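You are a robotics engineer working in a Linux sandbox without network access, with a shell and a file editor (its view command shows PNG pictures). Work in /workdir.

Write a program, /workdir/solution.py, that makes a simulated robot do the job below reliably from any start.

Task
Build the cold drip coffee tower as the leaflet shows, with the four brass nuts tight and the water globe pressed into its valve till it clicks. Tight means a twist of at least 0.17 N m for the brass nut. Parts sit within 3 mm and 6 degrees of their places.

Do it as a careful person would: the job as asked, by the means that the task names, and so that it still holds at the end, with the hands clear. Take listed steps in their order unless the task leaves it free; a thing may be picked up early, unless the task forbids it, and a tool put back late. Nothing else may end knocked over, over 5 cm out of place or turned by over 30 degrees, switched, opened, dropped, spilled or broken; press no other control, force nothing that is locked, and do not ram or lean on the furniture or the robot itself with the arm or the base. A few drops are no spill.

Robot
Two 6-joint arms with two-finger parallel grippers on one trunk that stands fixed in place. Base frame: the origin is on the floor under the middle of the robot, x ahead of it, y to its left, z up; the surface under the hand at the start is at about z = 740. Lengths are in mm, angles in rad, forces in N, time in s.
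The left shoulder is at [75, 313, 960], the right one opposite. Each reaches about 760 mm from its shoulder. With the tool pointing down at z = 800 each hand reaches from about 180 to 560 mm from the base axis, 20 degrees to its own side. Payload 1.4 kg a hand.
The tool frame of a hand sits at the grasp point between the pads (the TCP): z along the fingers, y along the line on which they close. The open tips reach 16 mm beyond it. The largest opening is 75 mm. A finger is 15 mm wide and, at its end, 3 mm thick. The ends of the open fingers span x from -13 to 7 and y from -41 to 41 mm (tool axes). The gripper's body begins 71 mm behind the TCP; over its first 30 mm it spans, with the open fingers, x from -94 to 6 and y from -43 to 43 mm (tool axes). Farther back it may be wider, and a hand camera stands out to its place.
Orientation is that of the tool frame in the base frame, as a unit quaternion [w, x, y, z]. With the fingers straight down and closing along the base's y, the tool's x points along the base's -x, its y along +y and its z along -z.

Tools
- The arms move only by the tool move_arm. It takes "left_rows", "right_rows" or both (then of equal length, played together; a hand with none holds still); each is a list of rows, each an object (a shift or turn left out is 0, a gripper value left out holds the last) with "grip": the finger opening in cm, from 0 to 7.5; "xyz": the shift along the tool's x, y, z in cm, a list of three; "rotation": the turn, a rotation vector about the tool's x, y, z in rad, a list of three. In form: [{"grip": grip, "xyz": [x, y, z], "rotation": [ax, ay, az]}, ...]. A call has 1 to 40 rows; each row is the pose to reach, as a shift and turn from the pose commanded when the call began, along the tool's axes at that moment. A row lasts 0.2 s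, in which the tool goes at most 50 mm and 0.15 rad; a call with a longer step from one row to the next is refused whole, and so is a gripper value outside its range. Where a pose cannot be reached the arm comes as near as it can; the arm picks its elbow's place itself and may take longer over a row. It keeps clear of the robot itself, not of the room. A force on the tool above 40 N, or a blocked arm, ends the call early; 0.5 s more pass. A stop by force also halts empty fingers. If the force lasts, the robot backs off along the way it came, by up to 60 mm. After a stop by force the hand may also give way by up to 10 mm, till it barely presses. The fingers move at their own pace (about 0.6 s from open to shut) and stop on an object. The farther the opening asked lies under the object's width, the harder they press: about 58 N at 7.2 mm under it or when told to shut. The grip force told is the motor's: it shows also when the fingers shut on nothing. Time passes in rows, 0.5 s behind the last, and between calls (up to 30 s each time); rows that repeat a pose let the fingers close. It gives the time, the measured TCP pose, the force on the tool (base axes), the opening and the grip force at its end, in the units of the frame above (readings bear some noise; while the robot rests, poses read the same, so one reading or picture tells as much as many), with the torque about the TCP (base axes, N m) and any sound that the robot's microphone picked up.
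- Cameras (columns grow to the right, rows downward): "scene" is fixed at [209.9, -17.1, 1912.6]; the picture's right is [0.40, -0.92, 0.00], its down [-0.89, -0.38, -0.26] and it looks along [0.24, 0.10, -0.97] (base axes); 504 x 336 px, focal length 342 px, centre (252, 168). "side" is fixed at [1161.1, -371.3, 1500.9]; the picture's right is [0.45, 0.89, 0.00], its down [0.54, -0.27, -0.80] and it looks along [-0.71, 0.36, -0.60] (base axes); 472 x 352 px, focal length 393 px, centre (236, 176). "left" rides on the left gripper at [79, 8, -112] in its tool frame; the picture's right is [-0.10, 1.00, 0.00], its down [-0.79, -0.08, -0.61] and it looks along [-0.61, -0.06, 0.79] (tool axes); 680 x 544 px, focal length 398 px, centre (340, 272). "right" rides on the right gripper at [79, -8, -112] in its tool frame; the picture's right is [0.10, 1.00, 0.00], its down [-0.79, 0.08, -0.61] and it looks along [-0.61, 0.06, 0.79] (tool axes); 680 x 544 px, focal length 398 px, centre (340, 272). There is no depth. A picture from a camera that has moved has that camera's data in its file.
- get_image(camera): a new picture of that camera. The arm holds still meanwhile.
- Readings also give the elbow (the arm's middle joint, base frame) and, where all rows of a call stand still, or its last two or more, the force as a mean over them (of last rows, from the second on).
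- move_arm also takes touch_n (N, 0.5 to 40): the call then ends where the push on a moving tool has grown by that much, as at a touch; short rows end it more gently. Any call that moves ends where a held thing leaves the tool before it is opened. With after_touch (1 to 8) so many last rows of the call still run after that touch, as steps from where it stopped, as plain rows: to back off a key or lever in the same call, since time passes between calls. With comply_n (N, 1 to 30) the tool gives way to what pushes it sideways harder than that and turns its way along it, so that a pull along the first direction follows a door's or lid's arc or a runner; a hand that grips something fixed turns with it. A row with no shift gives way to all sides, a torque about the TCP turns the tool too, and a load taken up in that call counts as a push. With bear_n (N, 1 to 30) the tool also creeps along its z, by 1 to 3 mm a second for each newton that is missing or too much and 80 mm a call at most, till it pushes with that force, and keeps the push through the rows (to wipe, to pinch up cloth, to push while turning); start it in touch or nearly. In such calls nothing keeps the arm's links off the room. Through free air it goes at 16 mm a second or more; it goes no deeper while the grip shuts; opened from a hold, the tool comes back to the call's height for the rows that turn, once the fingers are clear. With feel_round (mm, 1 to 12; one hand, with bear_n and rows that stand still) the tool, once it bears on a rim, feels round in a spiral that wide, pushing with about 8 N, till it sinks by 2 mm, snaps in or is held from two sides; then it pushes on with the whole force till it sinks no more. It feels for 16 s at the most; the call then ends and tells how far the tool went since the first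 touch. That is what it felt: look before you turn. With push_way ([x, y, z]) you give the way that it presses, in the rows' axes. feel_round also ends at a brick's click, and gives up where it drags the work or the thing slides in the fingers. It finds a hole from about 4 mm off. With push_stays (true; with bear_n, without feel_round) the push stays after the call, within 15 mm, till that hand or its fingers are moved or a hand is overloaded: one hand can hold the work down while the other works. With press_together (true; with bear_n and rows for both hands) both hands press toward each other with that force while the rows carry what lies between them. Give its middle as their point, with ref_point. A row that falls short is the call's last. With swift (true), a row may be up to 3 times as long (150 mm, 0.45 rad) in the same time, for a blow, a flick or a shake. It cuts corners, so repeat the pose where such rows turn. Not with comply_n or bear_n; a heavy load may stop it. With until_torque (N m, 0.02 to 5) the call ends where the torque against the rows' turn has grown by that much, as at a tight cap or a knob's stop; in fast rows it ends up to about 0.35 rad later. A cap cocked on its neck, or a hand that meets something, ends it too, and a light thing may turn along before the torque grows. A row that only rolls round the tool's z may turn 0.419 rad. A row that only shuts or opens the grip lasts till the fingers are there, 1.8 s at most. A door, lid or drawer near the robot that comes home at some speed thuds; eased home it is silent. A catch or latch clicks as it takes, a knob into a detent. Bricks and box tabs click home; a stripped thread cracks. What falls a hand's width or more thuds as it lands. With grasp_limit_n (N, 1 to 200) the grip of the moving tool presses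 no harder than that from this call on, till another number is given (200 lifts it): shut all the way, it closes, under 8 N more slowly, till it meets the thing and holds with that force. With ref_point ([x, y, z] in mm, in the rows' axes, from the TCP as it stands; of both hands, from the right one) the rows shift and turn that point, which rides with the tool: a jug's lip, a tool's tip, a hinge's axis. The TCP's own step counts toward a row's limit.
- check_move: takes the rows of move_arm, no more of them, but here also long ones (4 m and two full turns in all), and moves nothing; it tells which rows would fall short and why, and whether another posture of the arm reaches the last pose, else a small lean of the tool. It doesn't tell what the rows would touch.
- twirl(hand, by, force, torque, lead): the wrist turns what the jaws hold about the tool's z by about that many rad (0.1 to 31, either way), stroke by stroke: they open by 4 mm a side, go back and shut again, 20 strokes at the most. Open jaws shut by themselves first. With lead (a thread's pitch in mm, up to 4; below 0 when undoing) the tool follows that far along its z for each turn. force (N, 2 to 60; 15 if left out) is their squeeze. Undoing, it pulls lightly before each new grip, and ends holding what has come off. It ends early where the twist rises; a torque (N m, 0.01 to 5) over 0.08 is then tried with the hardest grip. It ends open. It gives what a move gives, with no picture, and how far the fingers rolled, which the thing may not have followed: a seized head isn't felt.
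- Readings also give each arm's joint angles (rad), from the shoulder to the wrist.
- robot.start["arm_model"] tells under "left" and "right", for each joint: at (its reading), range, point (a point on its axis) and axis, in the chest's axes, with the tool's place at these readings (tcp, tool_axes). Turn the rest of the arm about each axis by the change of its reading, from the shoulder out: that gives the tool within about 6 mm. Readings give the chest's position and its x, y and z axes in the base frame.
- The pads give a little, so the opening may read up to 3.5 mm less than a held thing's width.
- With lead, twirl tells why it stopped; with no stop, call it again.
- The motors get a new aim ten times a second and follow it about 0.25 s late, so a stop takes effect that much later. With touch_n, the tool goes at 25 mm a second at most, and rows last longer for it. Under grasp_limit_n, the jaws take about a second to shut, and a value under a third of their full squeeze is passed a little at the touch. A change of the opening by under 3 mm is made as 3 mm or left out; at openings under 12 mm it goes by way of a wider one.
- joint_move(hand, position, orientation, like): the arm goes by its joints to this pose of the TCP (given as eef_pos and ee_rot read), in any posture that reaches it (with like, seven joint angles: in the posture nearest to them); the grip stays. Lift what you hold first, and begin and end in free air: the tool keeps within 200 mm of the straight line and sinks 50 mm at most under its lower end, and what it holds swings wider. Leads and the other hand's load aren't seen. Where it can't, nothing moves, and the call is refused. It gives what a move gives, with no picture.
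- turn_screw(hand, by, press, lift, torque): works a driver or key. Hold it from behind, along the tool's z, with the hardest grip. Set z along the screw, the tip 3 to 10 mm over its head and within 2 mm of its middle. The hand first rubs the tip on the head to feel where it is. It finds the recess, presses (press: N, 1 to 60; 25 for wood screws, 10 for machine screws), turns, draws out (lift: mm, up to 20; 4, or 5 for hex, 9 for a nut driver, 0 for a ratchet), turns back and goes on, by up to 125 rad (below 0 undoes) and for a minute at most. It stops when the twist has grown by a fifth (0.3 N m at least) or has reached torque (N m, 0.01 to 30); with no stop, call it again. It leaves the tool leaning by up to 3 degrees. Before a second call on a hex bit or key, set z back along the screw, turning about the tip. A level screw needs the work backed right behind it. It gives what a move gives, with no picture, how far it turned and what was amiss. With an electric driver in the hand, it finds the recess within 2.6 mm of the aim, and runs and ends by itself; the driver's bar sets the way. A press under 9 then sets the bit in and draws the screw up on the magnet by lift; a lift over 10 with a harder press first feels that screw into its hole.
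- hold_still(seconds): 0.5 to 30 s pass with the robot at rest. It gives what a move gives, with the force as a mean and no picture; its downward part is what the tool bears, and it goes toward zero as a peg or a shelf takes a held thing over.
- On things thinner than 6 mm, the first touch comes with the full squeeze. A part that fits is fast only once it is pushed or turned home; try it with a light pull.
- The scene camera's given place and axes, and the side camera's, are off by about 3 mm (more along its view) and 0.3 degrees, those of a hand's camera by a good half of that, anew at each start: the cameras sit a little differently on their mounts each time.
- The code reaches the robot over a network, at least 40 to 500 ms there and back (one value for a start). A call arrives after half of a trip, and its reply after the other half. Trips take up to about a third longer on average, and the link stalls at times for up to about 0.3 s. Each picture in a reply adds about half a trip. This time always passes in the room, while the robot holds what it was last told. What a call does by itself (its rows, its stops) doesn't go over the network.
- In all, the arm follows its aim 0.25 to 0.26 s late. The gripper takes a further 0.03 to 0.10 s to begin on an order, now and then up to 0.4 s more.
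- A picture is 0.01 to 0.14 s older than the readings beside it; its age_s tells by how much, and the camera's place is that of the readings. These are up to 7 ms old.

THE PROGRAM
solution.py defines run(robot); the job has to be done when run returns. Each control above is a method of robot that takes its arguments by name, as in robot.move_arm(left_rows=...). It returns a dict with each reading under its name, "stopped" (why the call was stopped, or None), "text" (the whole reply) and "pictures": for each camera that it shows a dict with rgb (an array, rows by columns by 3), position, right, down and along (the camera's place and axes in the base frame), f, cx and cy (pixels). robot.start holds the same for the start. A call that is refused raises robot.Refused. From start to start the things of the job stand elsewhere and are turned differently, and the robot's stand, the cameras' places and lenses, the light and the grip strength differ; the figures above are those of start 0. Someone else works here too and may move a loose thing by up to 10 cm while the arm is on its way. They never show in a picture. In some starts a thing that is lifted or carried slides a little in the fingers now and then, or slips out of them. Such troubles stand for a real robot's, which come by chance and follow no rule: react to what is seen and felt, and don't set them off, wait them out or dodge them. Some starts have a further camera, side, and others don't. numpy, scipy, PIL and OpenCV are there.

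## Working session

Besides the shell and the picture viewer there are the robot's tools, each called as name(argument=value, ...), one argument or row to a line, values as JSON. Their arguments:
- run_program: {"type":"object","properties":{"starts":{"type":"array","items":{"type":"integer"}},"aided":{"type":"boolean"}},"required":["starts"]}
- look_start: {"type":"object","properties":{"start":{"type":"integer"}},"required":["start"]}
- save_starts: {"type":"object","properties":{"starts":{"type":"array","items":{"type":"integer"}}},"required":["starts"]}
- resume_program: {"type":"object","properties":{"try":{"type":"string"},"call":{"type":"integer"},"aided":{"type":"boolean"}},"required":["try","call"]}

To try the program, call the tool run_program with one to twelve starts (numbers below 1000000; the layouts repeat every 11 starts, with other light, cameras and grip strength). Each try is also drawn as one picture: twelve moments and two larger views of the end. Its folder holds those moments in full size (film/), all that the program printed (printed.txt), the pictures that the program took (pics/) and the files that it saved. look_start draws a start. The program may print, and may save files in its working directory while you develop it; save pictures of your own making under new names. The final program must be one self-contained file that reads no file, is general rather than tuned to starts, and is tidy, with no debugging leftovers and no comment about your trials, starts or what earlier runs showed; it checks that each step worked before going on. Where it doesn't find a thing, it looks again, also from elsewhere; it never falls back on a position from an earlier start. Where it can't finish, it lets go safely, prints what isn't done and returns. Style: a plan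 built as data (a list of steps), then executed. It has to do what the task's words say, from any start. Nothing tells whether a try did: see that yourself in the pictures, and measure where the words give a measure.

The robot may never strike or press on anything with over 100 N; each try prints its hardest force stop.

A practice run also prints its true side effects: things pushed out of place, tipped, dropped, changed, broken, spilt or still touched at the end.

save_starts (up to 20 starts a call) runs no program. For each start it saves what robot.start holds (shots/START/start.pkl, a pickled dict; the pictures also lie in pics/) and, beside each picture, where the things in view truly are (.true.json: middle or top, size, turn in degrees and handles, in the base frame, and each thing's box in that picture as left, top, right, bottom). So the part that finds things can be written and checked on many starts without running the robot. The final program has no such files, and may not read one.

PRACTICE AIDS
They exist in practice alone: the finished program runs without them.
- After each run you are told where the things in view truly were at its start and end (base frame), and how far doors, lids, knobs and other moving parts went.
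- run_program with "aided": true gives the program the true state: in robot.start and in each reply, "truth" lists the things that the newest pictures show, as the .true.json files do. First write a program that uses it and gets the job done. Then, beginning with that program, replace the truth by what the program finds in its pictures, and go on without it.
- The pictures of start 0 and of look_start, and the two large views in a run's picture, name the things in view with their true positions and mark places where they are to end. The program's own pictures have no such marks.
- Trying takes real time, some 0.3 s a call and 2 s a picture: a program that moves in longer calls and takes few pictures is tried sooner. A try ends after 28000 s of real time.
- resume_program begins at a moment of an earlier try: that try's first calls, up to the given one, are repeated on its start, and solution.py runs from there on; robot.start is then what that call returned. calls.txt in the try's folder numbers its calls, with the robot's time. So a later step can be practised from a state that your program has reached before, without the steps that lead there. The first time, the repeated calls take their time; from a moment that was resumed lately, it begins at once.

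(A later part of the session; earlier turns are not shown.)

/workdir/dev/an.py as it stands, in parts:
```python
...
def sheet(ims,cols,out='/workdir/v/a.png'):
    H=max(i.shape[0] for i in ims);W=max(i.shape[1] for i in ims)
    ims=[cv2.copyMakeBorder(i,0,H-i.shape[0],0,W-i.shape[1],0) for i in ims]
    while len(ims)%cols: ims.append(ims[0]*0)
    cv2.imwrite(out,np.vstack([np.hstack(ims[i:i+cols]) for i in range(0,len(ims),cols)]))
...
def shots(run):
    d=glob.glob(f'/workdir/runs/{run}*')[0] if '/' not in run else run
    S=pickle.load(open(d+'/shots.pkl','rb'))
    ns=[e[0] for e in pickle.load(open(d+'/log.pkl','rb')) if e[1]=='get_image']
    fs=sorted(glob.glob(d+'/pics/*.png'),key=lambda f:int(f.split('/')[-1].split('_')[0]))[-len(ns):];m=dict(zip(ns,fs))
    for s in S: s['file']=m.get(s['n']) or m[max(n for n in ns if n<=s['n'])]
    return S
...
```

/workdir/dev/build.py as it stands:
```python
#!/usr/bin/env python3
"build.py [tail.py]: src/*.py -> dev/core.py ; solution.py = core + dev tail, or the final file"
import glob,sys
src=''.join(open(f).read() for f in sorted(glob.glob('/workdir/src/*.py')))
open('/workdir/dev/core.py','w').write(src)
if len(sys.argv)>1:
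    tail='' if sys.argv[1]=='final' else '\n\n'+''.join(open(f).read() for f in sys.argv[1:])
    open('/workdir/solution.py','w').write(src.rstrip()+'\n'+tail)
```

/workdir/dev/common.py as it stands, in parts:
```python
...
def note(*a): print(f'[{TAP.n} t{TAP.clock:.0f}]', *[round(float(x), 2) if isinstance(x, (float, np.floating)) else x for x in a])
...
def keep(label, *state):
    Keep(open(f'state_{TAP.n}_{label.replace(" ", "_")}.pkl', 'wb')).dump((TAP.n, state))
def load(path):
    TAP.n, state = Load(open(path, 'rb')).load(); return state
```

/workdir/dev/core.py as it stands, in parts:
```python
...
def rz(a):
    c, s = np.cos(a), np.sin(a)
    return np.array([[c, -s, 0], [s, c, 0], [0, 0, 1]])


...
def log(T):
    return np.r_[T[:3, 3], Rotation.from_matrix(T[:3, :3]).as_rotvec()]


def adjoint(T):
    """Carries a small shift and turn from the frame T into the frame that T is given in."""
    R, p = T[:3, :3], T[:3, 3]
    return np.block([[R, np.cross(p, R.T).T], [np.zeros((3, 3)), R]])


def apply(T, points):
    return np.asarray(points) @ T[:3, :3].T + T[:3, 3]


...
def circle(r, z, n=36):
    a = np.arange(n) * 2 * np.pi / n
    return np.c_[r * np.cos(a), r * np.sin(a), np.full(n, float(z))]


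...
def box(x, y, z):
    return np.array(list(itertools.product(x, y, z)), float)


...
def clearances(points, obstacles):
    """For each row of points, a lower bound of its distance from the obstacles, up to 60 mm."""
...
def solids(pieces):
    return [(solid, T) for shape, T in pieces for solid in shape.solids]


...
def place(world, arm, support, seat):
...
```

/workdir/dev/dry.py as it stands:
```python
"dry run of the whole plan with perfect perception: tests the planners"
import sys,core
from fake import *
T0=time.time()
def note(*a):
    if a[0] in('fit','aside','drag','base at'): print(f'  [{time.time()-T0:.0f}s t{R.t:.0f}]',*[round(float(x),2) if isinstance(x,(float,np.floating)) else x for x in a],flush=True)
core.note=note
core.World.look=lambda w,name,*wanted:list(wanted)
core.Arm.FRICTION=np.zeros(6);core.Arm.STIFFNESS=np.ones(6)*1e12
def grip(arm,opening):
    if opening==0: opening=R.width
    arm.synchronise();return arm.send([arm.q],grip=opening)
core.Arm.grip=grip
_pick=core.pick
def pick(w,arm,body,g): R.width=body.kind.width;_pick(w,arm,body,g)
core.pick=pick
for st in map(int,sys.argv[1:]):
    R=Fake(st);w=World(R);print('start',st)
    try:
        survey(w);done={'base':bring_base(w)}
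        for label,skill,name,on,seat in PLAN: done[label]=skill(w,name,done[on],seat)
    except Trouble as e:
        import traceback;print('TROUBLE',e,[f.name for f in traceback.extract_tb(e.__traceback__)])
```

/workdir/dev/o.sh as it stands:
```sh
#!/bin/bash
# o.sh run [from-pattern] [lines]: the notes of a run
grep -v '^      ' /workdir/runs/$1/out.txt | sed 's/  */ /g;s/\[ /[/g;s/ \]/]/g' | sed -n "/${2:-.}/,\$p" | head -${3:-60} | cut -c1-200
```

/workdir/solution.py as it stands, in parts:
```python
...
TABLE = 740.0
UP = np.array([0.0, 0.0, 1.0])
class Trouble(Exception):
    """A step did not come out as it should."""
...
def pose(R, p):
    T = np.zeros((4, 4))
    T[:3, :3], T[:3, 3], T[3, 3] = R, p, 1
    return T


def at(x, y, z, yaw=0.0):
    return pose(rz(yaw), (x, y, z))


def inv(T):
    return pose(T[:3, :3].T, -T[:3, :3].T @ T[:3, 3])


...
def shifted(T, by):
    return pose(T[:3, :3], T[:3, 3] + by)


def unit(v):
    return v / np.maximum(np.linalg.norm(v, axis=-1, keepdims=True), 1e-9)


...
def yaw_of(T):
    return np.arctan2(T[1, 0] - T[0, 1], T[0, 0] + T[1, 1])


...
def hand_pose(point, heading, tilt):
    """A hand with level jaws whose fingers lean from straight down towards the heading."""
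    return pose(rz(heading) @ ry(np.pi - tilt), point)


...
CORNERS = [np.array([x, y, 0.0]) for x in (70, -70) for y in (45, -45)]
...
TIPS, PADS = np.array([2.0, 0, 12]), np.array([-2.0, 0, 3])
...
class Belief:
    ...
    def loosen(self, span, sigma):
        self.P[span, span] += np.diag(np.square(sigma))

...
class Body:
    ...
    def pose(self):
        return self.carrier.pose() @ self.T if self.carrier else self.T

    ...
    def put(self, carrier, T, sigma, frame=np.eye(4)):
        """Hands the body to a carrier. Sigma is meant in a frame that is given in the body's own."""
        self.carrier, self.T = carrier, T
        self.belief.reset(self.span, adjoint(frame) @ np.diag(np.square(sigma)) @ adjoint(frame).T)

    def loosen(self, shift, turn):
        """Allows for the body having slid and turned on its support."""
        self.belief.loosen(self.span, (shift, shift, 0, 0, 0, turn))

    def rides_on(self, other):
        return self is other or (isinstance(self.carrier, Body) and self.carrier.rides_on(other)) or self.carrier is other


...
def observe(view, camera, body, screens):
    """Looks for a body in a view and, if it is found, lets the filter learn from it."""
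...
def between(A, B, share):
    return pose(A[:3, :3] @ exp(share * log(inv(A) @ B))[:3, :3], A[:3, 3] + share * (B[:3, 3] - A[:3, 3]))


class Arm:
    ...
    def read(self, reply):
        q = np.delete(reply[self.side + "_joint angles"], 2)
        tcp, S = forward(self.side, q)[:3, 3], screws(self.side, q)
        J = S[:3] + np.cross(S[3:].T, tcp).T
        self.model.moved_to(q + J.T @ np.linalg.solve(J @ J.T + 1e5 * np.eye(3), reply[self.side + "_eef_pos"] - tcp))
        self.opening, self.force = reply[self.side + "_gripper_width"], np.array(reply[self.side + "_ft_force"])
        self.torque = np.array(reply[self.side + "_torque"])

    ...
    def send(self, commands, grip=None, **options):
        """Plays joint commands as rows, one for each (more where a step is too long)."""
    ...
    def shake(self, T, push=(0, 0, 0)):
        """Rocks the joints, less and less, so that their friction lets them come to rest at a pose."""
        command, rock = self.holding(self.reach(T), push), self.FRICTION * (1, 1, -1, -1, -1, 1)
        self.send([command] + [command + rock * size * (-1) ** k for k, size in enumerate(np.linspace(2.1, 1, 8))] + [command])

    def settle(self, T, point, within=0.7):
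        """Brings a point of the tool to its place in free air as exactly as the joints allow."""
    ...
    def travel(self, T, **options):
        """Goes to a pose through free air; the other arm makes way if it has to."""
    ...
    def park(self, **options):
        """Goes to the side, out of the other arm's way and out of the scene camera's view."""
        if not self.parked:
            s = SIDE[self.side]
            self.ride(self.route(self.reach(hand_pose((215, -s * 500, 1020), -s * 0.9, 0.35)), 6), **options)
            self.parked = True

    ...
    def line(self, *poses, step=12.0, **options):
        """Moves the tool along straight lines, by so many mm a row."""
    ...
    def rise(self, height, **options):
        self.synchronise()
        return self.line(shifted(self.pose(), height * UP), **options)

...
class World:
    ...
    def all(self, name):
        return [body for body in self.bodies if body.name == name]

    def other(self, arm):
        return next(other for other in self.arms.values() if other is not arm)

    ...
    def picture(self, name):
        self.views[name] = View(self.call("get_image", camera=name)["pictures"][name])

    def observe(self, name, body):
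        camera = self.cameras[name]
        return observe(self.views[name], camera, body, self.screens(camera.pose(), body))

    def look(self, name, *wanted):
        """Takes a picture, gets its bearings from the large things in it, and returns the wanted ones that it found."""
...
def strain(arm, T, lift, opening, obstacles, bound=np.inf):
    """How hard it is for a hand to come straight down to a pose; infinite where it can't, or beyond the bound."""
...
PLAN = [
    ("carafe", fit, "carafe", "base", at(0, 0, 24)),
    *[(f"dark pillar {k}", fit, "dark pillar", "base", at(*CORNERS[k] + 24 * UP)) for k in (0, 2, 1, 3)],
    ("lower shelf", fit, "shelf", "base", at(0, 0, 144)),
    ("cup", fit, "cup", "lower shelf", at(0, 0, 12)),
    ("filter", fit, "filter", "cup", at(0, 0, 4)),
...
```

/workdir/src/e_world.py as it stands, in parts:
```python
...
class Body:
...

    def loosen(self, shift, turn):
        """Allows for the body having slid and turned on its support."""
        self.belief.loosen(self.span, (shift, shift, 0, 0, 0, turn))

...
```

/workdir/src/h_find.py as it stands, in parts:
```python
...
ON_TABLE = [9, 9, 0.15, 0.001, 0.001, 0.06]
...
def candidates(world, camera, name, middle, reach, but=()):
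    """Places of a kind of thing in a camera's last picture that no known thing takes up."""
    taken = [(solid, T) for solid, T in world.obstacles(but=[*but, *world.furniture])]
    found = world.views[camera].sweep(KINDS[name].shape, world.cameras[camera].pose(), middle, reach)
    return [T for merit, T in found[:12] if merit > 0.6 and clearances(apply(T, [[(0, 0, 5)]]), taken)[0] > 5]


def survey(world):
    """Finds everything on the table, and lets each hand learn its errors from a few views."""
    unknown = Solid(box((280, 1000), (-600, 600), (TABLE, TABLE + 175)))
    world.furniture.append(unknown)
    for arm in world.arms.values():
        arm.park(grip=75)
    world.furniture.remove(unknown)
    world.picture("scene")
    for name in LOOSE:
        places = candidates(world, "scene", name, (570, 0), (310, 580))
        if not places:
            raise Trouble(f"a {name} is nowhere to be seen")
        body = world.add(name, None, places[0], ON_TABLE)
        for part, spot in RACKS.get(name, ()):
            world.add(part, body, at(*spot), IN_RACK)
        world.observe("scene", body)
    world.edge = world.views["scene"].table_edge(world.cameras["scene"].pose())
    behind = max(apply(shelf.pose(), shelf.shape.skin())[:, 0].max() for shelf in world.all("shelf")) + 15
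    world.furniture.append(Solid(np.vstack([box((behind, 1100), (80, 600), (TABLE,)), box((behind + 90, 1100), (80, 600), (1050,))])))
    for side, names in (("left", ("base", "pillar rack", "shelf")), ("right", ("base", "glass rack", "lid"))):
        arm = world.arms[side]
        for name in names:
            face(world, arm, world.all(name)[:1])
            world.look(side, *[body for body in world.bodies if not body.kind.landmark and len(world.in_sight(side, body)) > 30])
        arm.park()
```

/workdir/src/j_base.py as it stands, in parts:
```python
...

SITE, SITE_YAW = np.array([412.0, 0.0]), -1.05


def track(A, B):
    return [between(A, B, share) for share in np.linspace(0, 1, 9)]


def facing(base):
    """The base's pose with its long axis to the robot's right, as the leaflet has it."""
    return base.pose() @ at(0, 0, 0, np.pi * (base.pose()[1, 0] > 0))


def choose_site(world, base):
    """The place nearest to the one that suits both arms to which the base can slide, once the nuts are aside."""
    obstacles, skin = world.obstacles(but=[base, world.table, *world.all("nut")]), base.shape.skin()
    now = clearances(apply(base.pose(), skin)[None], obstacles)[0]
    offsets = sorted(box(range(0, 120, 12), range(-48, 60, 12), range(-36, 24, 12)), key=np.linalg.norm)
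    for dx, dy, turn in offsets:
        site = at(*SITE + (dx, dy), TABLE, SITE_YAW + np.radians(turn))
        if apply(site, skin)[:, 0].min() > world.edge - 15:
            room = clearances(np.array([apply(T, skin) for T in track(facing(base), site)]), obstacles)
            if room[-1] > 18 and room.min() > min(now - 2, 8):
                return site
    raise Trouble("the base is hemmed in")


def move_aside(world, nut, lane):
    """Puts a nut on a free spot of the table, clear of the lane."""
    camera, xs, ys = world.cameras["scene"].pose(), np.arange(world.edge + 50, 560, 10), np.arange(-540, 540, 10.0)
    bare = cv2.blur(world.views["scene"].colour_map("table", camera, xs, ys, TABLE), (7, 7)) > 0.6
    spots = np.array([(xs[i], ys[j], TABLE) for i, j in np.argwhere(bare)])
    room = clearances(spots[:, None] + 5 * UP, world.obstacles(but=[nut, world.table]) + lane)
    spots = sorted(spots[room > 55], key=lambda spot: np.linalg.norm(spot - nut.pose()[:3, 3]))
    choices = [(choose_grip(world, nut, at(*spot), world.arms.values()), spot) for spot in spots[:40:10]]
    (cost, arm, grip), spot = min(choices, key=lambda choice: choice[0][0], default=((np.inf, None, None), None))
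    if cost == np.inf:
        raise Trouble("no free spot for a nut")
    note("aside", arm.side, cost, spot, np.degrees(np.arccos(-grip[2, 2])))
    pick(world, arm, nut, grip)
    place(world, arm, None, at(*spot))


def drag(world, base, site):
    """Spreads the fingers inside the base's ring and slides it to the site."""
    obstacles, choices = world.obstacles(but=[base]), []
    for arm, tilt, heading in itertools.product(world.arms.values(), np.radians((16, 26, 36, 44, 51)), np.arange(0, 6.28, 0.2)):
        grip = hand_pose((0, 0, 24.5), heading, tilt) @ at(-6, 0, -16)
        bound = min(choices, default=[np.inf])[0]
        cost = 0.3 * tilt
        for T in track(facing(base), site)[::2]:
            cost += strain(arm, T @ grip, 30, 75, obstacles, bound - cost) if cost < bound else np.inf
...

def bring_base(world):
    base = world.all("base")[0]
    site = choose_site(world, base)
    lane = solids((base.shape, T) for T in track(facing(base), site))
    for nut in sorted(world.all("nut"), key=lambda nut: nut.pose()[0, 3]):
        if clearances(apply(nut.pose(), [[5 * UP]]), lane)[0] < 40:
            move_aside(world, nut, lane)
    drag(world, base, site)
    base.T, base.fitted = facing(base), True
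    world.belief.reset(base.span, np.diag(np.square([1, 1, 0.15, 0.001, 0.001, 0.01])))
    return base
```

```bash
cd /workdir && cat >> dev/an.py <<'EOF'
def files(run):
    d='/workdir/runs/'+run;L=pickle.load(open(d+'/log.pkl','rb'));ns=[e[0] for e in L if e[1]=='get_image']
    return dict(zip(ns,sorted(glob.glob(d+'/pics/*.png'),key=lambda f:int(f.split('/')[-1].split('_')[0]))[-len(ns):]))
EOF
cat > dev/s.py <<'EOF'
#!/usr/bin/env python3
"s.py run first last [scale] [cols] [plain]: the pictures of these calls with the fitted edges"
from an import *
import sys
run,a,b=sys.argv[1],int(sys.argv[2]),int(sys.argv[3]);sc=float(sys.argv[4]) if len(sys.argv)>4 else .9;cols=int(sys.argv[5]) if len(sys.argv)>5 else 3
S=shots('/workdir/runs/'+run);ims=[]
for n,f in files(run).items():
    if a<=n<=b:
        im=cv2.resize(cv2.imread(f),None,fx=sc,fy=sc,interpolation=cv2.INTER_CUBIC);t=''
        for s in S:
            if s['file']==f:
                t+=f" {s['name'][:6]}{s['score']:.2f}"
                for p in s['px'] if len(sys.argv)<7 else []: cv2.circle(im,tuple(np.round(((p+.5)*sc-.5)*16).astype(int)),10,(255,0,255) if s['ok'] else (0,0,255),-1,cv2.LINE_AA,4)
        cv2.putText(im,f'{n} {f.split("_")[-1][0]}'+t,(2,im.shape[0]-6),0,.42,(0,255,255));ims.append(im)
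sheet(ims,min(cols,len(ims)))
EOF
chmod +x dev/s.py; cd dev; ./s.py 013_start0 76 114 .9 3
```

```text
(no output)
```

View /workdir/v/a.png

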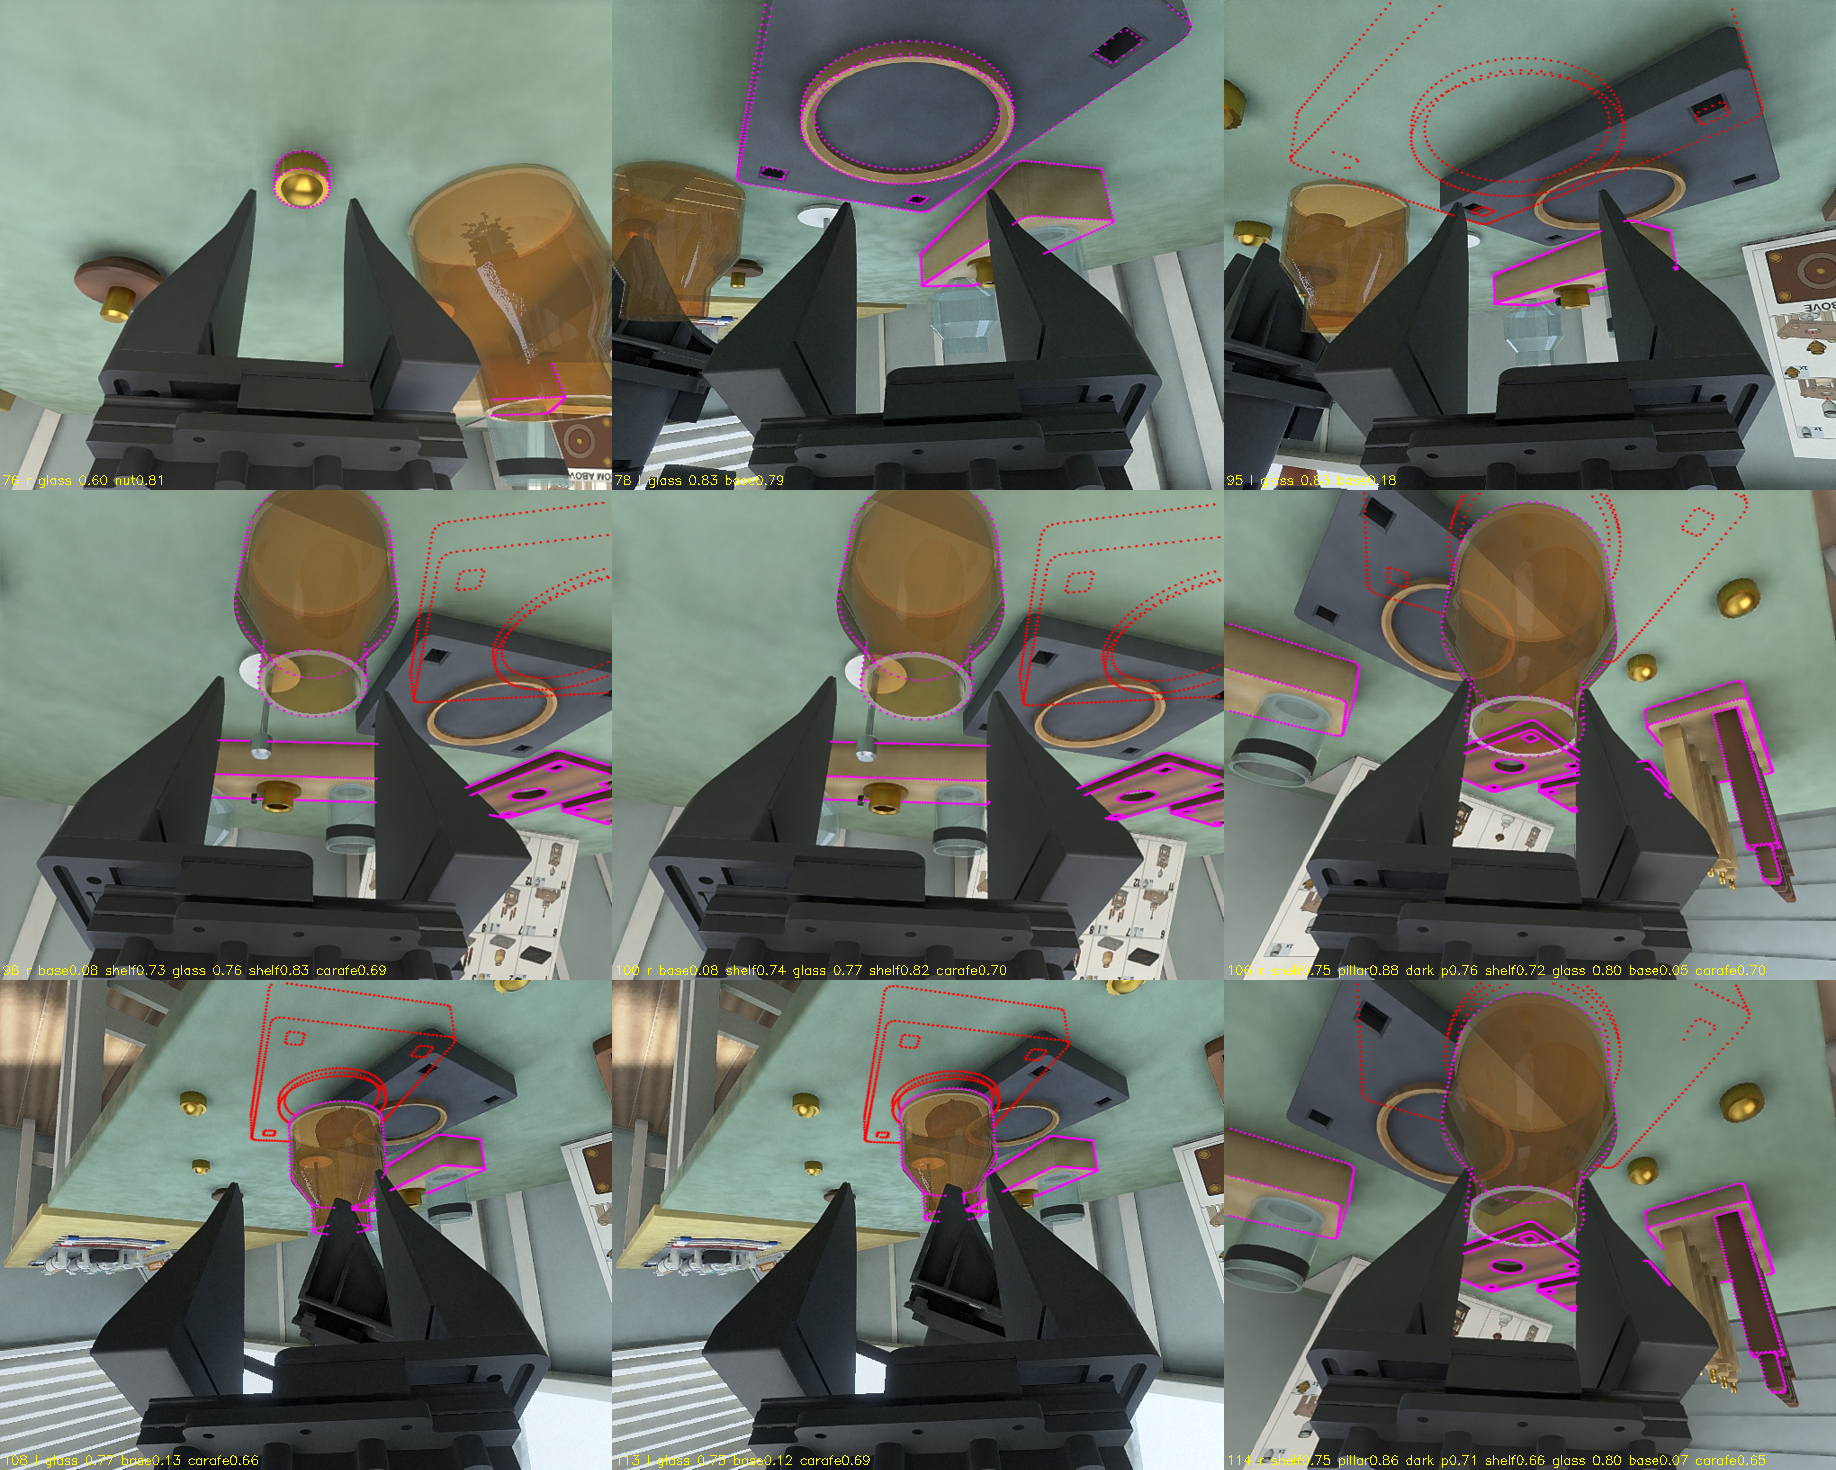

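```bash
cd /workdir && python3 - <<'EOF'
s=open('src/j_base.py').read()
a=s.index('def drag(');b=s.index('def bring_base')
s=s[:a]+'''def pinches():
    """Tool poses in the base's frame with one fingertip in a corner hole and the other on the side next to it."""
    for (x, y, _), tilt, heading in itertools.product(CORNERS, np.radians((30, 37, 44, 51)), np.arange(4) * np.pi / 2):
        wall = (x, np.sign(y) * 56.3) if abs(np.cos(heading)) > 0.5 else (np.sign(x) * 81.3, y)
        corner = at(*wall, 22.6 - 5.5 * np.sin(2 * tilt), heading) @ at(-5.5 * np.cos(2 * tilt), 0, 0)
        yield corner @ hand_pose((0, 0, 0), 0, tilt) @ at(-7, 0, -16)


def drag(world, base, site):
    """Takes the base by the wall of a corner hole and slides it to the site."""
    obstacles, start, choices = world.obstacles(but=[base]), facing(base), [(np.inf, 0, None, None)]
    way = unit(site[:3, 3] - start[:3, 3])
    for arm, grip in itertools.product(world.arms.values(), pinches()):
        cost, bound = 1 - way @ unit(start[:3, :2] @ grip[:2, 3]), min(choices)[0]
        for T in track(start, site)[::2]:
            cost += strain(arm, T @ grip, 30, 19, obstacles, bound - cost) if cost < bound else np.inf
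        choices.append((cost, len(choices), arm, inv(base.pose()) @ start @ grip))
    cost, _, arm, grip = min(choices)
    if cost == np.inf:
        raise Trouble("the base is out of reach")
    note("drag", arm.side, cost, np.degrees(np.arccos(-grip[2, 2])), (inv(start) @ base.pose() @ grip)[:3, 3])
    site = site @ inv(start) @ base.pose()
    arm.travel(shifted(base.pose() @ grip, 35 * UP), grip=18.5)
    base.loosen(0.7, 0.005)
    if not world.look(arm.side, base):
        raise Trouble("the base is not where it was")
    arm.line(shifted(base.pose() @ grip, 11 * UP), step=5)
    world.look(arm.side, base)
    arm.settle(shifted(base.pose() @ grip, 11 * UP), TIPS, 1.0)
    arm.line(base.pose() @ grip, step=2.5)
    note("in", log(inv(base.pose() @ grip) @ arm.pose()))
    arm.shake(base.pose() @ grip, -2 * UP)
    arm.send([arm.command] * 3, grip=0)
    note("pinch", arm.opening, log(inv(base.pose() @ grip) @ arm.pose()), (arm.pose() - base.pose() @ grip)[:3, 3])
    pull = 6 * way
    for _ in range(30):
        hold = inv(arm.pose()) @ base.pose()
        rest = log(inv(base.pose()) @ site)
        note("rest", rest[:3], np.degrees(rest[5]))
        if arm.opening < 6 or (np.linalg.norm(rest[:2]) < 8 and abs(rest[5]) < 0.1):
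            break
        T = between(base.pose(), site, min(1, 25 / np.linalg.norm(rest[:2]), 0.2 / abs(rest[5]))) @ inv(hold)
        arm.line(T, step=5, push=pull - 2 * UP)
        lag = T[:3, 3] - arm.pose()[:3, 3]
        note("lag", lag, np.degrees(log(inv(T) @ arm.pose())[3:]), pull, arm.opening, arm.force, arm.torque)
        pull = pull + 0.2 * lag * (1, 1, 0)
        T = arm.pose() @ hold
        base.put(None, at(*T[:2, 3], TABLE, yaw_of(T)), [5, 5, 0.15, 0.001, 0.001, 0.08])
        if not world.look(arm.side, base):
            break
        note("slip", np.degrees(yaw_of(inv(T) @ base.pose())))
    arm.grip(18.5)
    arm.rise(35, step=6)
    base.loosen(2, 0.03)
    if not world.look(arm.side, base):
        raise Trouble("the base did not follow the hand")
    note("base at", base.pose()[:3, 3], np.degrees(yaw_of(facing(base))), site[:3, 3], np.degrees(yaw_of(site)))


'''+s[b:]
open('src/j_base.py','w').write(s)
s=open('src/h_find.py').read()
s=s.replace('''def survey(world):''','''def refind(world, body):
    """Looks for a thing that is no longer where it was."""
    for arm in world.arms.values():
        arm.park()
    world.picture("scene")
    riders = [other for other in world.bodies if other.rides_on(body)]
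    places = candidates(world, "scene", body.name, (570, 0), (310, 580), riders)
    if not places:
        raise Trouble(f"the {body.name} is nowhere to be seen")
    body.put(None, places[0], ON_TABLE)
    world.observe("scene", body)


def survey(world):''')
open('src/h_find.py','w').write(s)
EOF
ls runs/013_start*/state*; cat > dev/x5.py <<'EOF'
@guarded
def run(robot):
    w, done = load(STATE); b = w.all('base')[0]; refind(w, b); note(b.pose()[:3, 3])
    done = {'base': bring_base(w)}; keep('base', w, done)
    for label, skill, name, on, seat in PLAN[:2]:
        done[label] = skill(w, name, done[on], seat); keep(label, w, done)
EOF
cat > dev/r.sh <<'EOF'
#!/bin/bash
# r.sh run label tail.py : builds solution.py to resume from a checkpoint
f=$(ls /workdir/runs/$1/state_*_$2.pkl | tail -1); echo "STATE = '$f'" > /tmp/state.py
cd /workdir && python3 dev/build.py dev/common.py /tmp/state.py dev/$3; echo $f
EOF
chmod +x dev/r.sh; dev/r.sh 013_start0 base x5.py
```

```text
runs/013_start0/state_122_carafe.pkl
runs/013_start0/state_154_dark_pillar_0.pkl
runs/013_start0/state_185_dark_pillar_2.pkl
runs/013_start0/state_19_survey.pkl
runs/013_start0/state_95_base.pkl
runs/013_start4/state_121_carafe.pkl
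runs/013_start4/state_151_dark_pillar_0.pkl
runs/013_start4/state_177_dark_pillar_2.pkl
runs/013_start4/state_18_survey.pkl
runs/013_start4/state_93_base.pkl
runs/013_start5/state_117_carafe.pkl
runs/013_start5/state_145_dark_pillar_0.pkl
runs/013_start5/state_174_dark_pillar_2.pkl
runs/013_start5/state_18_survey.pkl
runs/013_start5/state_90_base.pkl
/workdir/runs/013_start0/state_95_base.pkl
```

resume_program(
  try="013_start0",
  call=95,
  aided=true,
)

```text
start 0: the program ran to its end; ended at 238 s after 26 calls; force stops 0; side effects: none; picture: runs/014_start0/film.png
truly, at the start (base frame, mm): stone tower base middle [507.0, 21.0, 754.0], turned -82.0 degrees; amber carafe middle [440.0, -147.0, 785.0], turned -102.0 degrees; dark pillar middle [390.0, 399.0, 825.0], turned -94.0 degrees; pale pillar middle [440.0, 396.0, 825.0], turned -94.0 degrees; dark pillar middle [386.0, 349.0, 825.0], turned -94.0 degrees; pale pillar middle [436.0, 346.0, 825.0], turned -94.0 degrees; dark pillar middle [383.0, 300.0, 825.0], turned -94.0 degrees; pale pillar middle [433.0, 296.0, 825.0], turned -94.0 degrees; dark pillar middle [379.0, 250.0, 825.0], turned -94.0 degrees; pale pillar middle [429.0, 246.0, 825.0], turned -94.0 degrees; tower shelf middle [635.0, 226.0, 746.0], turned -2.0 degrees; tower shelf middle [584.0, 385.0, 746.0], turned -7.0 degrees; glass grounds cup middle [659.0, -15.0, 796.0], turned -68.0 degrees; white filter disc middle [544.0, -144.0, 778.0], turned -71.0 degrees; brass drip valve middle [691.0, -90.0, 777.0], turned -68.0 degrees; globe lid middle [520.0, -346.0, 756.0], turned -79.0 degrees
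truly, at the end (base frame, mm): stone tower base middle [440.0, 12.0, 754.0], turned -71.0 degrees; amber carafe middle [440.0, -147.0, 785.0], turned -102.0 degrees; dark pillar middle [390.0, 399.0, 825.0], turned -94.0 degrees; pale pillar middle [440.0, 396.0, 825.0], turned -94.0 degrees; dark pillar middle [386.0, 349.0, 825.0], turned -94.0 degrees; pale pillar middle [436.0, 346.0, 825.0], turned -94.0 degrees; dark pillar middle [383.0, 300.0, 825.0], turned -94.0 degrees; pale pillar middle [433.0, 296.0, 825.0], turned -94.0 degrees; dark pillar middle [379.0, 250.0, 825.0], turned -94.0 degrees; pale pillar middle [429.0, 246.0, 825.0], turned -94.0 degrees; tower shelf middle [635.0, 226.0, 746.0], turned -2.0 degrees; tower shelf middle [584.0, 385.0, 746.0], turned -7.0 degrees; glass grounds cup middle [659.0, -15.0, 796.0], turned -68.0 degrees; white filter disc middle [544.0, -144.0, 778.0], turned -71.0 degrees; brass drip valve middle [691.0, -90.0, 777.0], turned -68.0 degrees; globe lid middle [520.0, -346.0, 756.0], turned -79.0 degrees
Trouble('the base did not follow the hand')
calls 121 clock 238.3 real 154
```

```bash
cd /workdir && dev/o.sh 014_start0 . 30; cd dev; python3 - <<'EOF'
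from an import *
import os
print(os.listdir('/workdir/runs/014_start0/pics')[:50:2]); print(open('/workdir/runs/014_start0/calls.txt').read()[-100:])
EOF
./s.py 014_start0 100 130 .9 3
```

```text
[98 t201] [493.58 12.45 740.]
[98 t201] drag left 1.09 44.0 [63.73 -56.3 33.48]
[105 t220] in [-1.75 -0.94 -0.95 0. -0. 0.]
[107 t224] pinch 11.0 [-0.98 0.31 -0.79 -0. 0. -0.] [0.33 -0.12 1.25]
[107 t224] rest [-1.3 82.28 0.09] 22.23
[108 t225] lag [-1.69 -2.81 -0.01] [0.57 -0.23 2.56] [-5.93 -0.9 -0.] 11.2 [9.1 1.4 1.] [-0.07 -0.12 -0.6]
[109 t225] slip -1.99
[109 t225] rest [1.05 67.73 -0.03] 19.71
[110 t227] lag [-0.22 -2.92 -0.62] [0.77 0.27 2.79] [-6.27 -1.47 -0.] 11.5 [8. 1.4 0.8] [-0.04 -0.11 -0.69]
[111 t227] slip -1.99
[111 t227] rest [3.27 50.55 0.02] 16.95
[112 t230] lag [0.32 -2.01 -1.23] [1.2 0.12 3.1] [-6.31 -2.05 -0.] 11.5 [8.7 3.2 1.6] [0.08 -0.16 -0.58]
[113 t230] slip -1.2
[113 t230] rest [3.85 32.2 0.01] 12.85
[114 t232] lag [-2.13 -2.12 -3.] [0.23 0.06 2.95] [-6.25 -2.45 -0.] 11.7 [9. 1.6 2.4] [0.13 -0.12 -0.57]
[115 t232] slip -5.99
[115 t232] rest [4.43 22.24 -0.] 11.24
[116 t234] lag [42.52 14.62 15.57] [10.81 3.18 3.93] [-6.67 -2.88 -0.] 0.0 [0.5 0.4 -0.3] [-0.01 -0.02 -0.02]
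Traceback (most recent call last):
 File "solution.py", line 1530, in run
 try: f(tap)
 File "solution.py", line 1554, in run
 done = {'base': bring_base(w)}; keep('base', w, done)
 File "solution.py", line 1467, in bring_base
 drag(world, base, site)
 ~~~~^^^^^^^^^^^^^^^^^^^
 File "solution.py", line 1456, in drag
 raise Trouble("the base did not follow the hand")
<run_path>.Trouble: the base did not follow the hand
['142_left.json', '140_left.json', '125_left.json', '128_left.json', '138_left.png', '128_left.png', '119_left.png', '136_left.png', '136_left.json', '125_left.png']
 s get_image
118 235.2 s joint_move
119 236.4 s move_arm
120 238.3 s move_arm
121 238.4 s get_image
```

View /workdir/v/a.png

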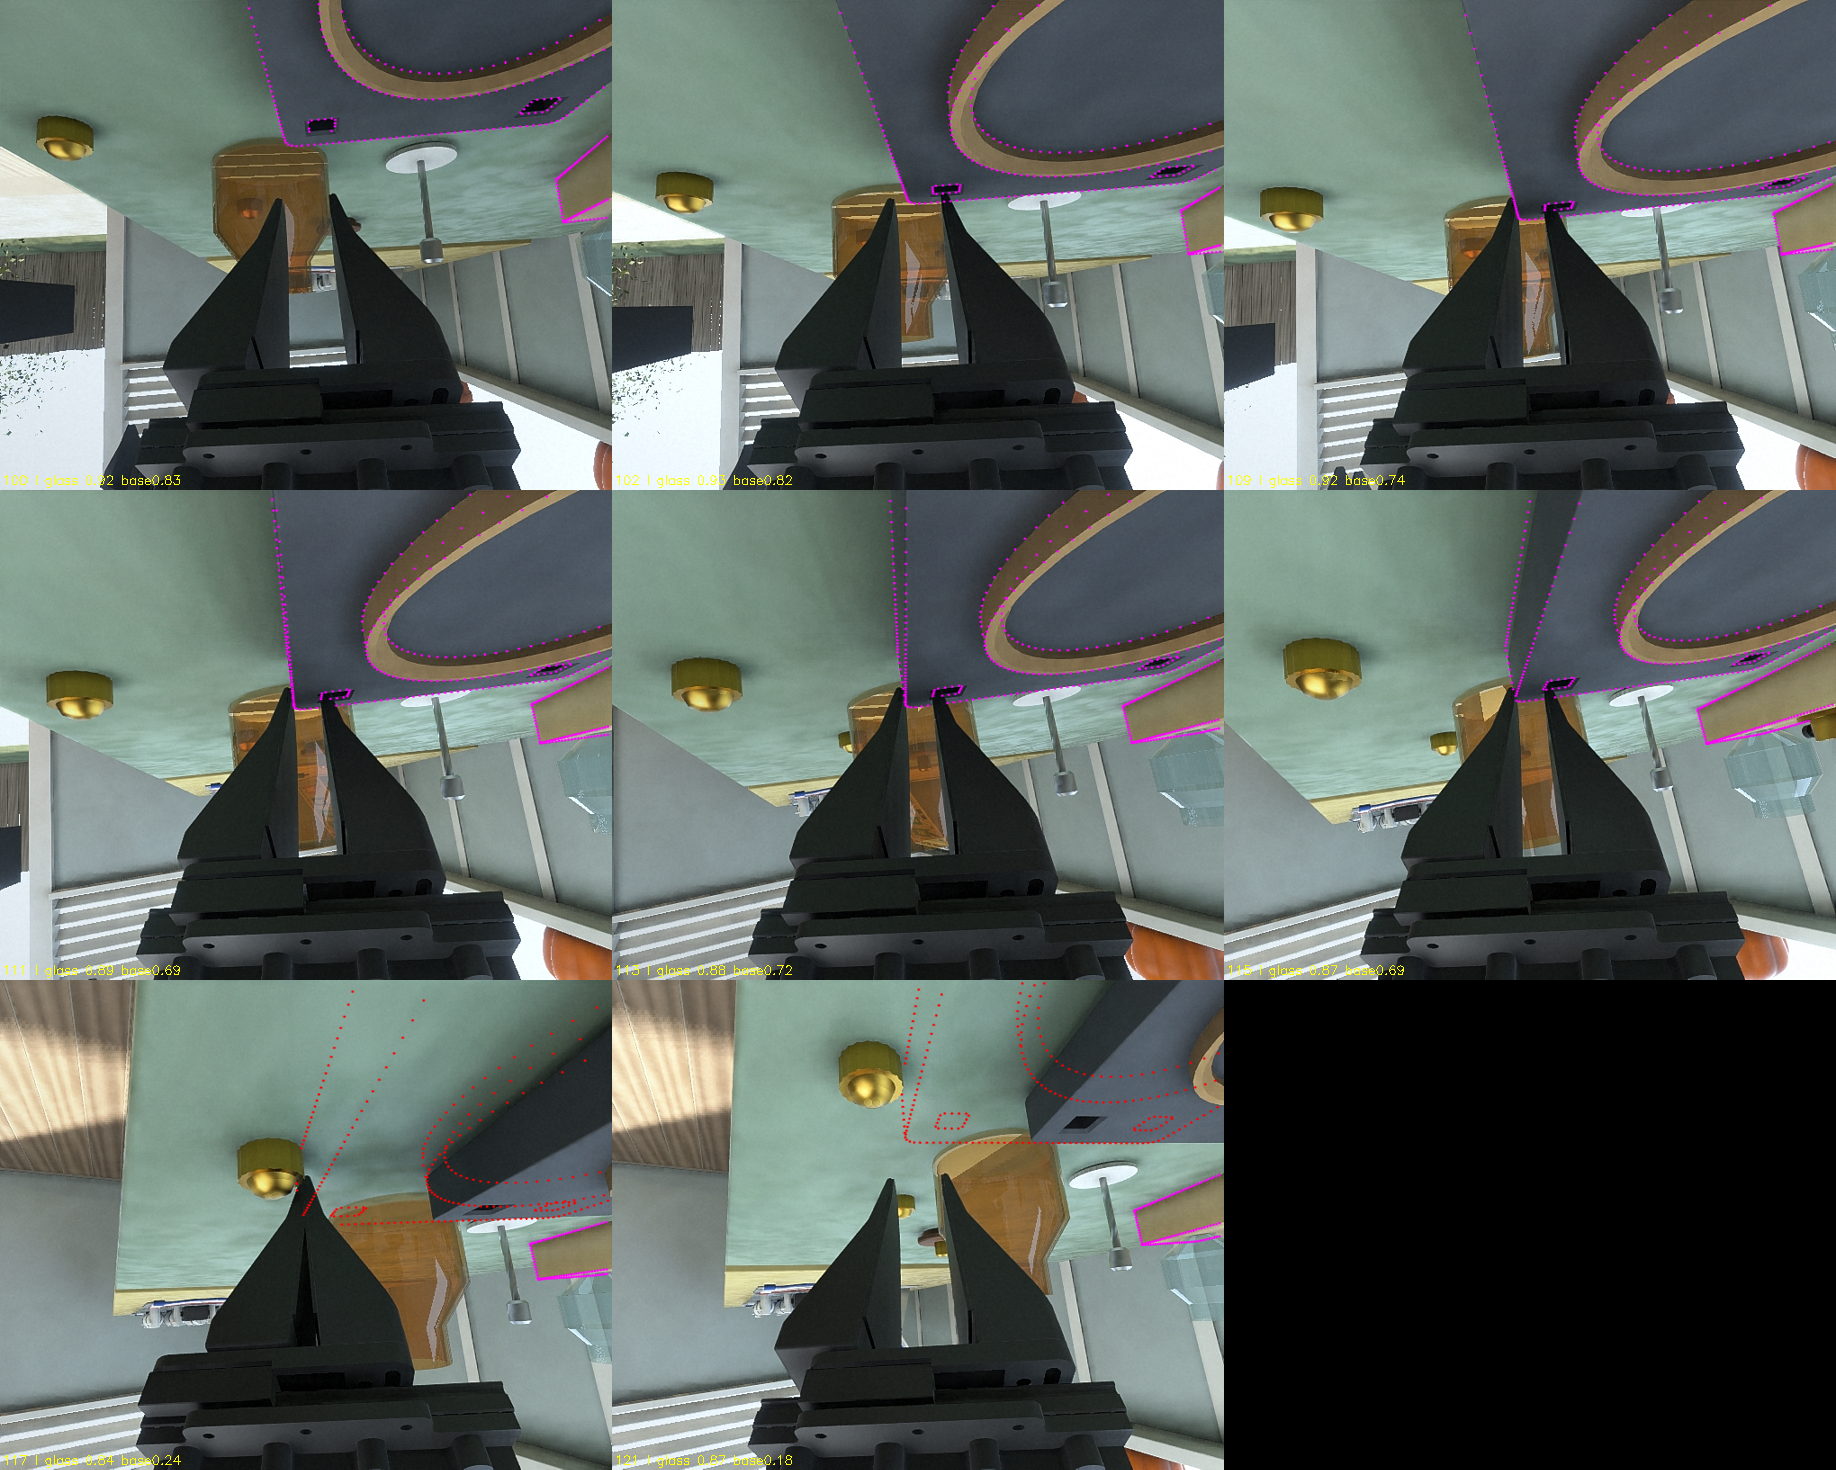

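```bash
cd /workdir && python3 - <<'EOF'
s=open('src/j_base.py').read()
a=s.index('def track(');b=s.index('def move_aside')
s=s[:a]+'''def facing(base):
    """The base's pose with its long axis to the robot's right, as the leaflet has it."""
    return base.pose() @ at(0, 0, 0, np.pi * (base.pose()[1, 0] > 0))


def towed(T, pin, end):
    """The poses that the base goes through when a point of it is pulled straight to a place."""
    poses, way = [T], end - apply(T, pin)
    n = int(np.linalg.norm(way) / 12) + 1
    for _ in range(n):
        x, y, _ = T[:3, :3] @ pin
        R = rz((x * way[1] - y * way[0]) / n / (GYRATION ** 2 + pin @ pin)) @ T[:3, :3]
        T = pose(R, apply(T, pin) + way / n - R @ pin)
        poses.append(T)
    return poses


def pinches(corner):
    """Tool poses in the base's frame with one fingertip in a corner hole and the other on a side next to it."""
    x, y, _ = corner
    for tilt, heading in itertools.product(np.radians((30, 37, 44, 51)), np.arange(4) * np.pi / 2):
        wall = (x, np.sign(y) * 56.3) if abs(np.cos(heading)) > 0.5 else (np.sign(x) * 81.3, y)
        tip = at(*wall, 22.6 - 5.5 * np.sin(2 * tilt), heading) @ at(-5.5 * np.cos(2 * tilt), 0, 0)
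        yield tip @ hand_pose((0, 0, 0), 0, tilt) @ at(-7, 0, -16)


def choose_pinch(world, corner, track, obstacles):
    """The cost, arm and tool pose that suit a tow best."""
    best = np.inf, None, None
    for arm, grip in itertools.product(world.arms.values(), pinches(corner)):
        cost = 0.0
        for T in (track[0], track[-1], track[len(track) // 2]):
            cost += strain(arm, T @ grip, 30, 19, obstacles, best[0] - cost) if cost < best[0] else np.inf
        best = (cost, arm, grip) if cost < best[0] else best
    return best


def plan_tow(world, base):
    """Up to two pulls, each a corner and the base's track, that bring the base nearest to the site. Nuts are ignored."""
    start, skin = facing(base), base.shape.skin()[::3]
    plans = [[]]
    for offset, (first, second) in itertools.product(box(range(0, 120, 14), range(-56, 70, 14), (0,)), itertools.permutations(CORNERS[1::2])):
        site = at(*SITE + offset, SITE_YAW)
        whole = towed(start, first, apply(site, first))
        plans.append([(first, whole)])
        plans += [[(first, whole[:k + 1]), (second, towed(whole[k], second, apply(site, second)))] for k in range(2, len(whole), 3)]

    def cost(plan):
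        end = plan[-1][1][-1] if plan else start
        return np.linalg.norm(end[:3, 3] - SITE) / 12 + abs(yaw_of(end) - SITE_YAW) / 0.2 + 2 * len(plan)

    obstacles = world.obstacles(but=[base, *world.all("nut")])
    things = world.obstacles(but=[base, world.table, *world.all("nut")])
    for plan in sorted(plans, key=cost):
        points = np.array([apply(T, skin) for T in [start] + [T for _, track in plan for T in track]])
        room = clearances(points, things)
        free = points[-1, :, 0].min() > world.edge - 15 and room[-1] > 18 and room.min() > min(room[0] - 4, 8)
        if not plan or (free and all(choose_pinch(world, *pull, obstacles)[0] < np.inf for pull in plan)):
            return plan


'''+s[b:]
s=s.replace("SITE, SITE_YAW = np.array([412.0, 0.0]), -1.05","SITE, SITE_YAW = np.array([412.0, 0.0, TABLE]), -1.05\nGYRATION = 75.0")
a=s.index('def pinches():')
s=s[:a]+'''def tow(world, base, corner, track):
    """Takes the base by the wall of a corner hole and pulls it, letting it swing in behind."""
    cost, arm, grip = choose_pinch(world, corner, track, world.obstacles(but=[base]))
    if cost == np.inf:
        raise Trouble("the base is out of reach")
    note("drag", arm.side, cost, np.degrees(np.arccos(-grip[2, 2])), grip[:3, 3], track[-1][:2, 3], np.degrees(yaw_of(track[-1])))
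    pin = apply(grip, (7, 0, 16)) * (1, 1, 0)
    end = apply(track[-1], pin)
    arm.travel(shifted(facing(base) @ grip, 35 * UP), grip=18.5)
    base.loosen(0.7, 0.005)
    if not world.look(arm.side, base):
        raise Trouble("the base is not where it was")
    arm.line(shifted(facing(base) @ grip, 11 * UP), step=5)
    world.look(arm.side, base)
    arm.settle(shifted(facing(base) @ grip, 11 * UP), TIPS, 1.0)
    arm.line(facing(base) @ grip, step=2.5)
    arm.shake(facing(base) @ grip, -3 * UP)
    arm.send([arm.command] * 3, grip=0)
    note("pinch", arm.opening, (arm.pose() - facing(base) @ grip)[:3, 3])
    force, held = 5.0, 8 < arm.opening < 14
    for _ in range(len(track)):
        way = end - apply(facing(base), pin)
        if not held or np.linalg.norm(way) < 7:
            break
        poses, hold = [T @ grip for T in towed(facing(base), pin, end)[1:3]], inv(arm.pose()) @ base.pose()
        arm.line(*poses, step=5, push=force * unit(way) - 3 * UP)
        lag = poses[-1][:3, 3] - arm.pose()[:3, 3]
        note("lag", lag, np.degrees(log(inv(poses[-1]) @ arm.pose())[3:]), force, arm.opening, arm.force, arm.torque)
        force, held = np.clip(force + 0.2 * lag @ unit(way), 2, 14), arm.opening > 8
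        if held:
            T = arm.pose() @ hold
            base.put(None, at(*T[:2, 3], TABLE, yaw_of(T)), [3, 3, 0.15, 0.001, 0.001, 0.05])
            held = bool(world.look(arm.side, base)) and (arm.pose() - base.pose() @ grip)[2, 3] < 4
            note("slip", np.degrees(yaw_of(inv(T) @ base.pose())), (arm.pose() - facing(base) @ grip)[:3, 3], facing(base)[:2, 3], np.degrees(yaw_of(facing(base))))
    arm.grip(18.5)
    arm.rise(35, step=6)
    base.loosen(2, 0.03)
    if not world.look(arm.side, base):
        refind(world, base)
    note("base at", base.pose()[:3, 3], np.degrees(yaw_of(facing(base))))


def bring_base(world):
    base = world.all("base")[0]
    for _ in range(6):
        plan = plan_tow(world, base)
        if not plan:
            break
        lane = solids((base.shape, T) for _, track in plan for T in track)
        for nut in sorted(world.all("nut"), key=lambda nut: nut.pose()[0, 3]):
            if clearances(apply(nut.pose(), [[5 * UP]]), lane)[0] < 35:
                move_aside(world, nut, lane)
        tow(world, base, *plan[0])
    base.turn_about(facing(base))
    base.fitted = True
    return base
'''
open('src/j_base.py','w').write(s)
s=open('src/e_world.py').read()
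s=s.replace('''    def loosen(self, shift, turn):''','''    def turn_about(self, W):
        """Takes another pose in the room that looks the same."""
        change, P = inv(self.pose()) @ W, self.belief.P
        self.T, A = self.T @ change, adjoint(inv(change))
        P[self.span, :] = A @ P[self.span, :]
        P[:, self.span] = P[:, self.span] @ A.T

    def loosen(self, shift, turn):''')
open('src/e_world.py','w').write(s)
s=open('dev/dry.py').read()
s=s.replace("core.pick=pick\n","""core.pick=pick
def tow(w,base,corner,track):
    c,arm,g=core.choose_pinch(w,corner,track,w.obstacles(but=[base]));print('  tow',corner[:2],arm and arm.side,round(c,2),track[0][:2,3].round(),round(np.degrees(yaw_of(track[0]))),'->',track[-1][:2,3].round(),round(np.degrees(yaw_of(track[-1]))),f'{time.time()-T0:.0f}s');base.T=track[-1]
core.tow=tow
""").replace("        for label,skill","        if len(sys.argv)<4:\n          for label,skill")
open('dev/dry.py','w').write(s)
EOF
python3 dev/build.py; cd dev; export OMP_NUM_THREADS=1 OPENBLAS_NUM_THREADS=1; (python3 dry.py 0 1 2 3 4 5 > /tmp/a.txt & python3 dry.py 6 7 8 9 10 > /tmp/b.txt; wait; cat /tmp/a.txt /tmp/b.txt | grep -v aside; grep -c aside /tmp/a.txt /tmp/b.txt); r.sh 013_start0 base x5.py 2>/dev/null || ./r.sh 013_start0 base x5.py
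```

```text
start 0
  tow [-70. -45.] right 0.44 [504.  12.] -82 -> [420.   7.] -45 13s
start 1
  tow [-70. -45.] right 0.55 [488.  30.] -87 -> [420.   9.] -44 22s
start 2
  tow [ 70. -45.] left 1.41 [580.  32.] -72 -> [498.  -4.] -110 38s
  tow [-70. -45.] left 0.75 [498.  -4.] -110 -> [410.  11.] -63 38s
start 3
  tow [-70. -45.] right 2.21 [564.  30.] -116 -> [420.  12.] -41 54s
start 4
  tow [-70. -45.] left 0.88 [522.  23.] -106 -> [419.   5.] -46 67s
start 5
  tow [ 70. -45.] left 0.58 [509.  71.] -107 -> [461.  -5.] -93 78s
  tow [-70. -45.] right 0.65 [461.  -5.] -93 -> [410.  -4.] -63 79s
start 6
  tow [-70. -45.] right 0.46 [498.  20.] -83 -> [420.   9.] -43 13s
start 7
  tow [ 70. -45.] left 0.77 [497.  37.] -80 -> [464.   4.] -92 29s
  tow [-70. -45.] right 0.66 [464.   4.] -92 -> [410.  10.] -63 29s
start 8
  tow [-70. -45.] right 0.34 [669.  10.] -65 -> [485.  41.] -41 44s
  tow [ 70. -45.] left 0.32 [485.  41.] -41 -> [453.  12.] -69 44s
start 9
  tow [ 70. -45.] left 0.41 [562.  35.] -109 -> [491. -19.] -110 58s
  tow [-70. -45.] left 0.74 [491. -19.] -110 -> [409.  -5.] -64 58s
start 10
  tow [-70. -45.] left 1.33 [569.   8.] -106 -> [421.   1.] -39 69s
/tmp/a.txt:19
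/tmp/b.txt:18
/workdir/runs/013_start0/state_95_base.pkl
```

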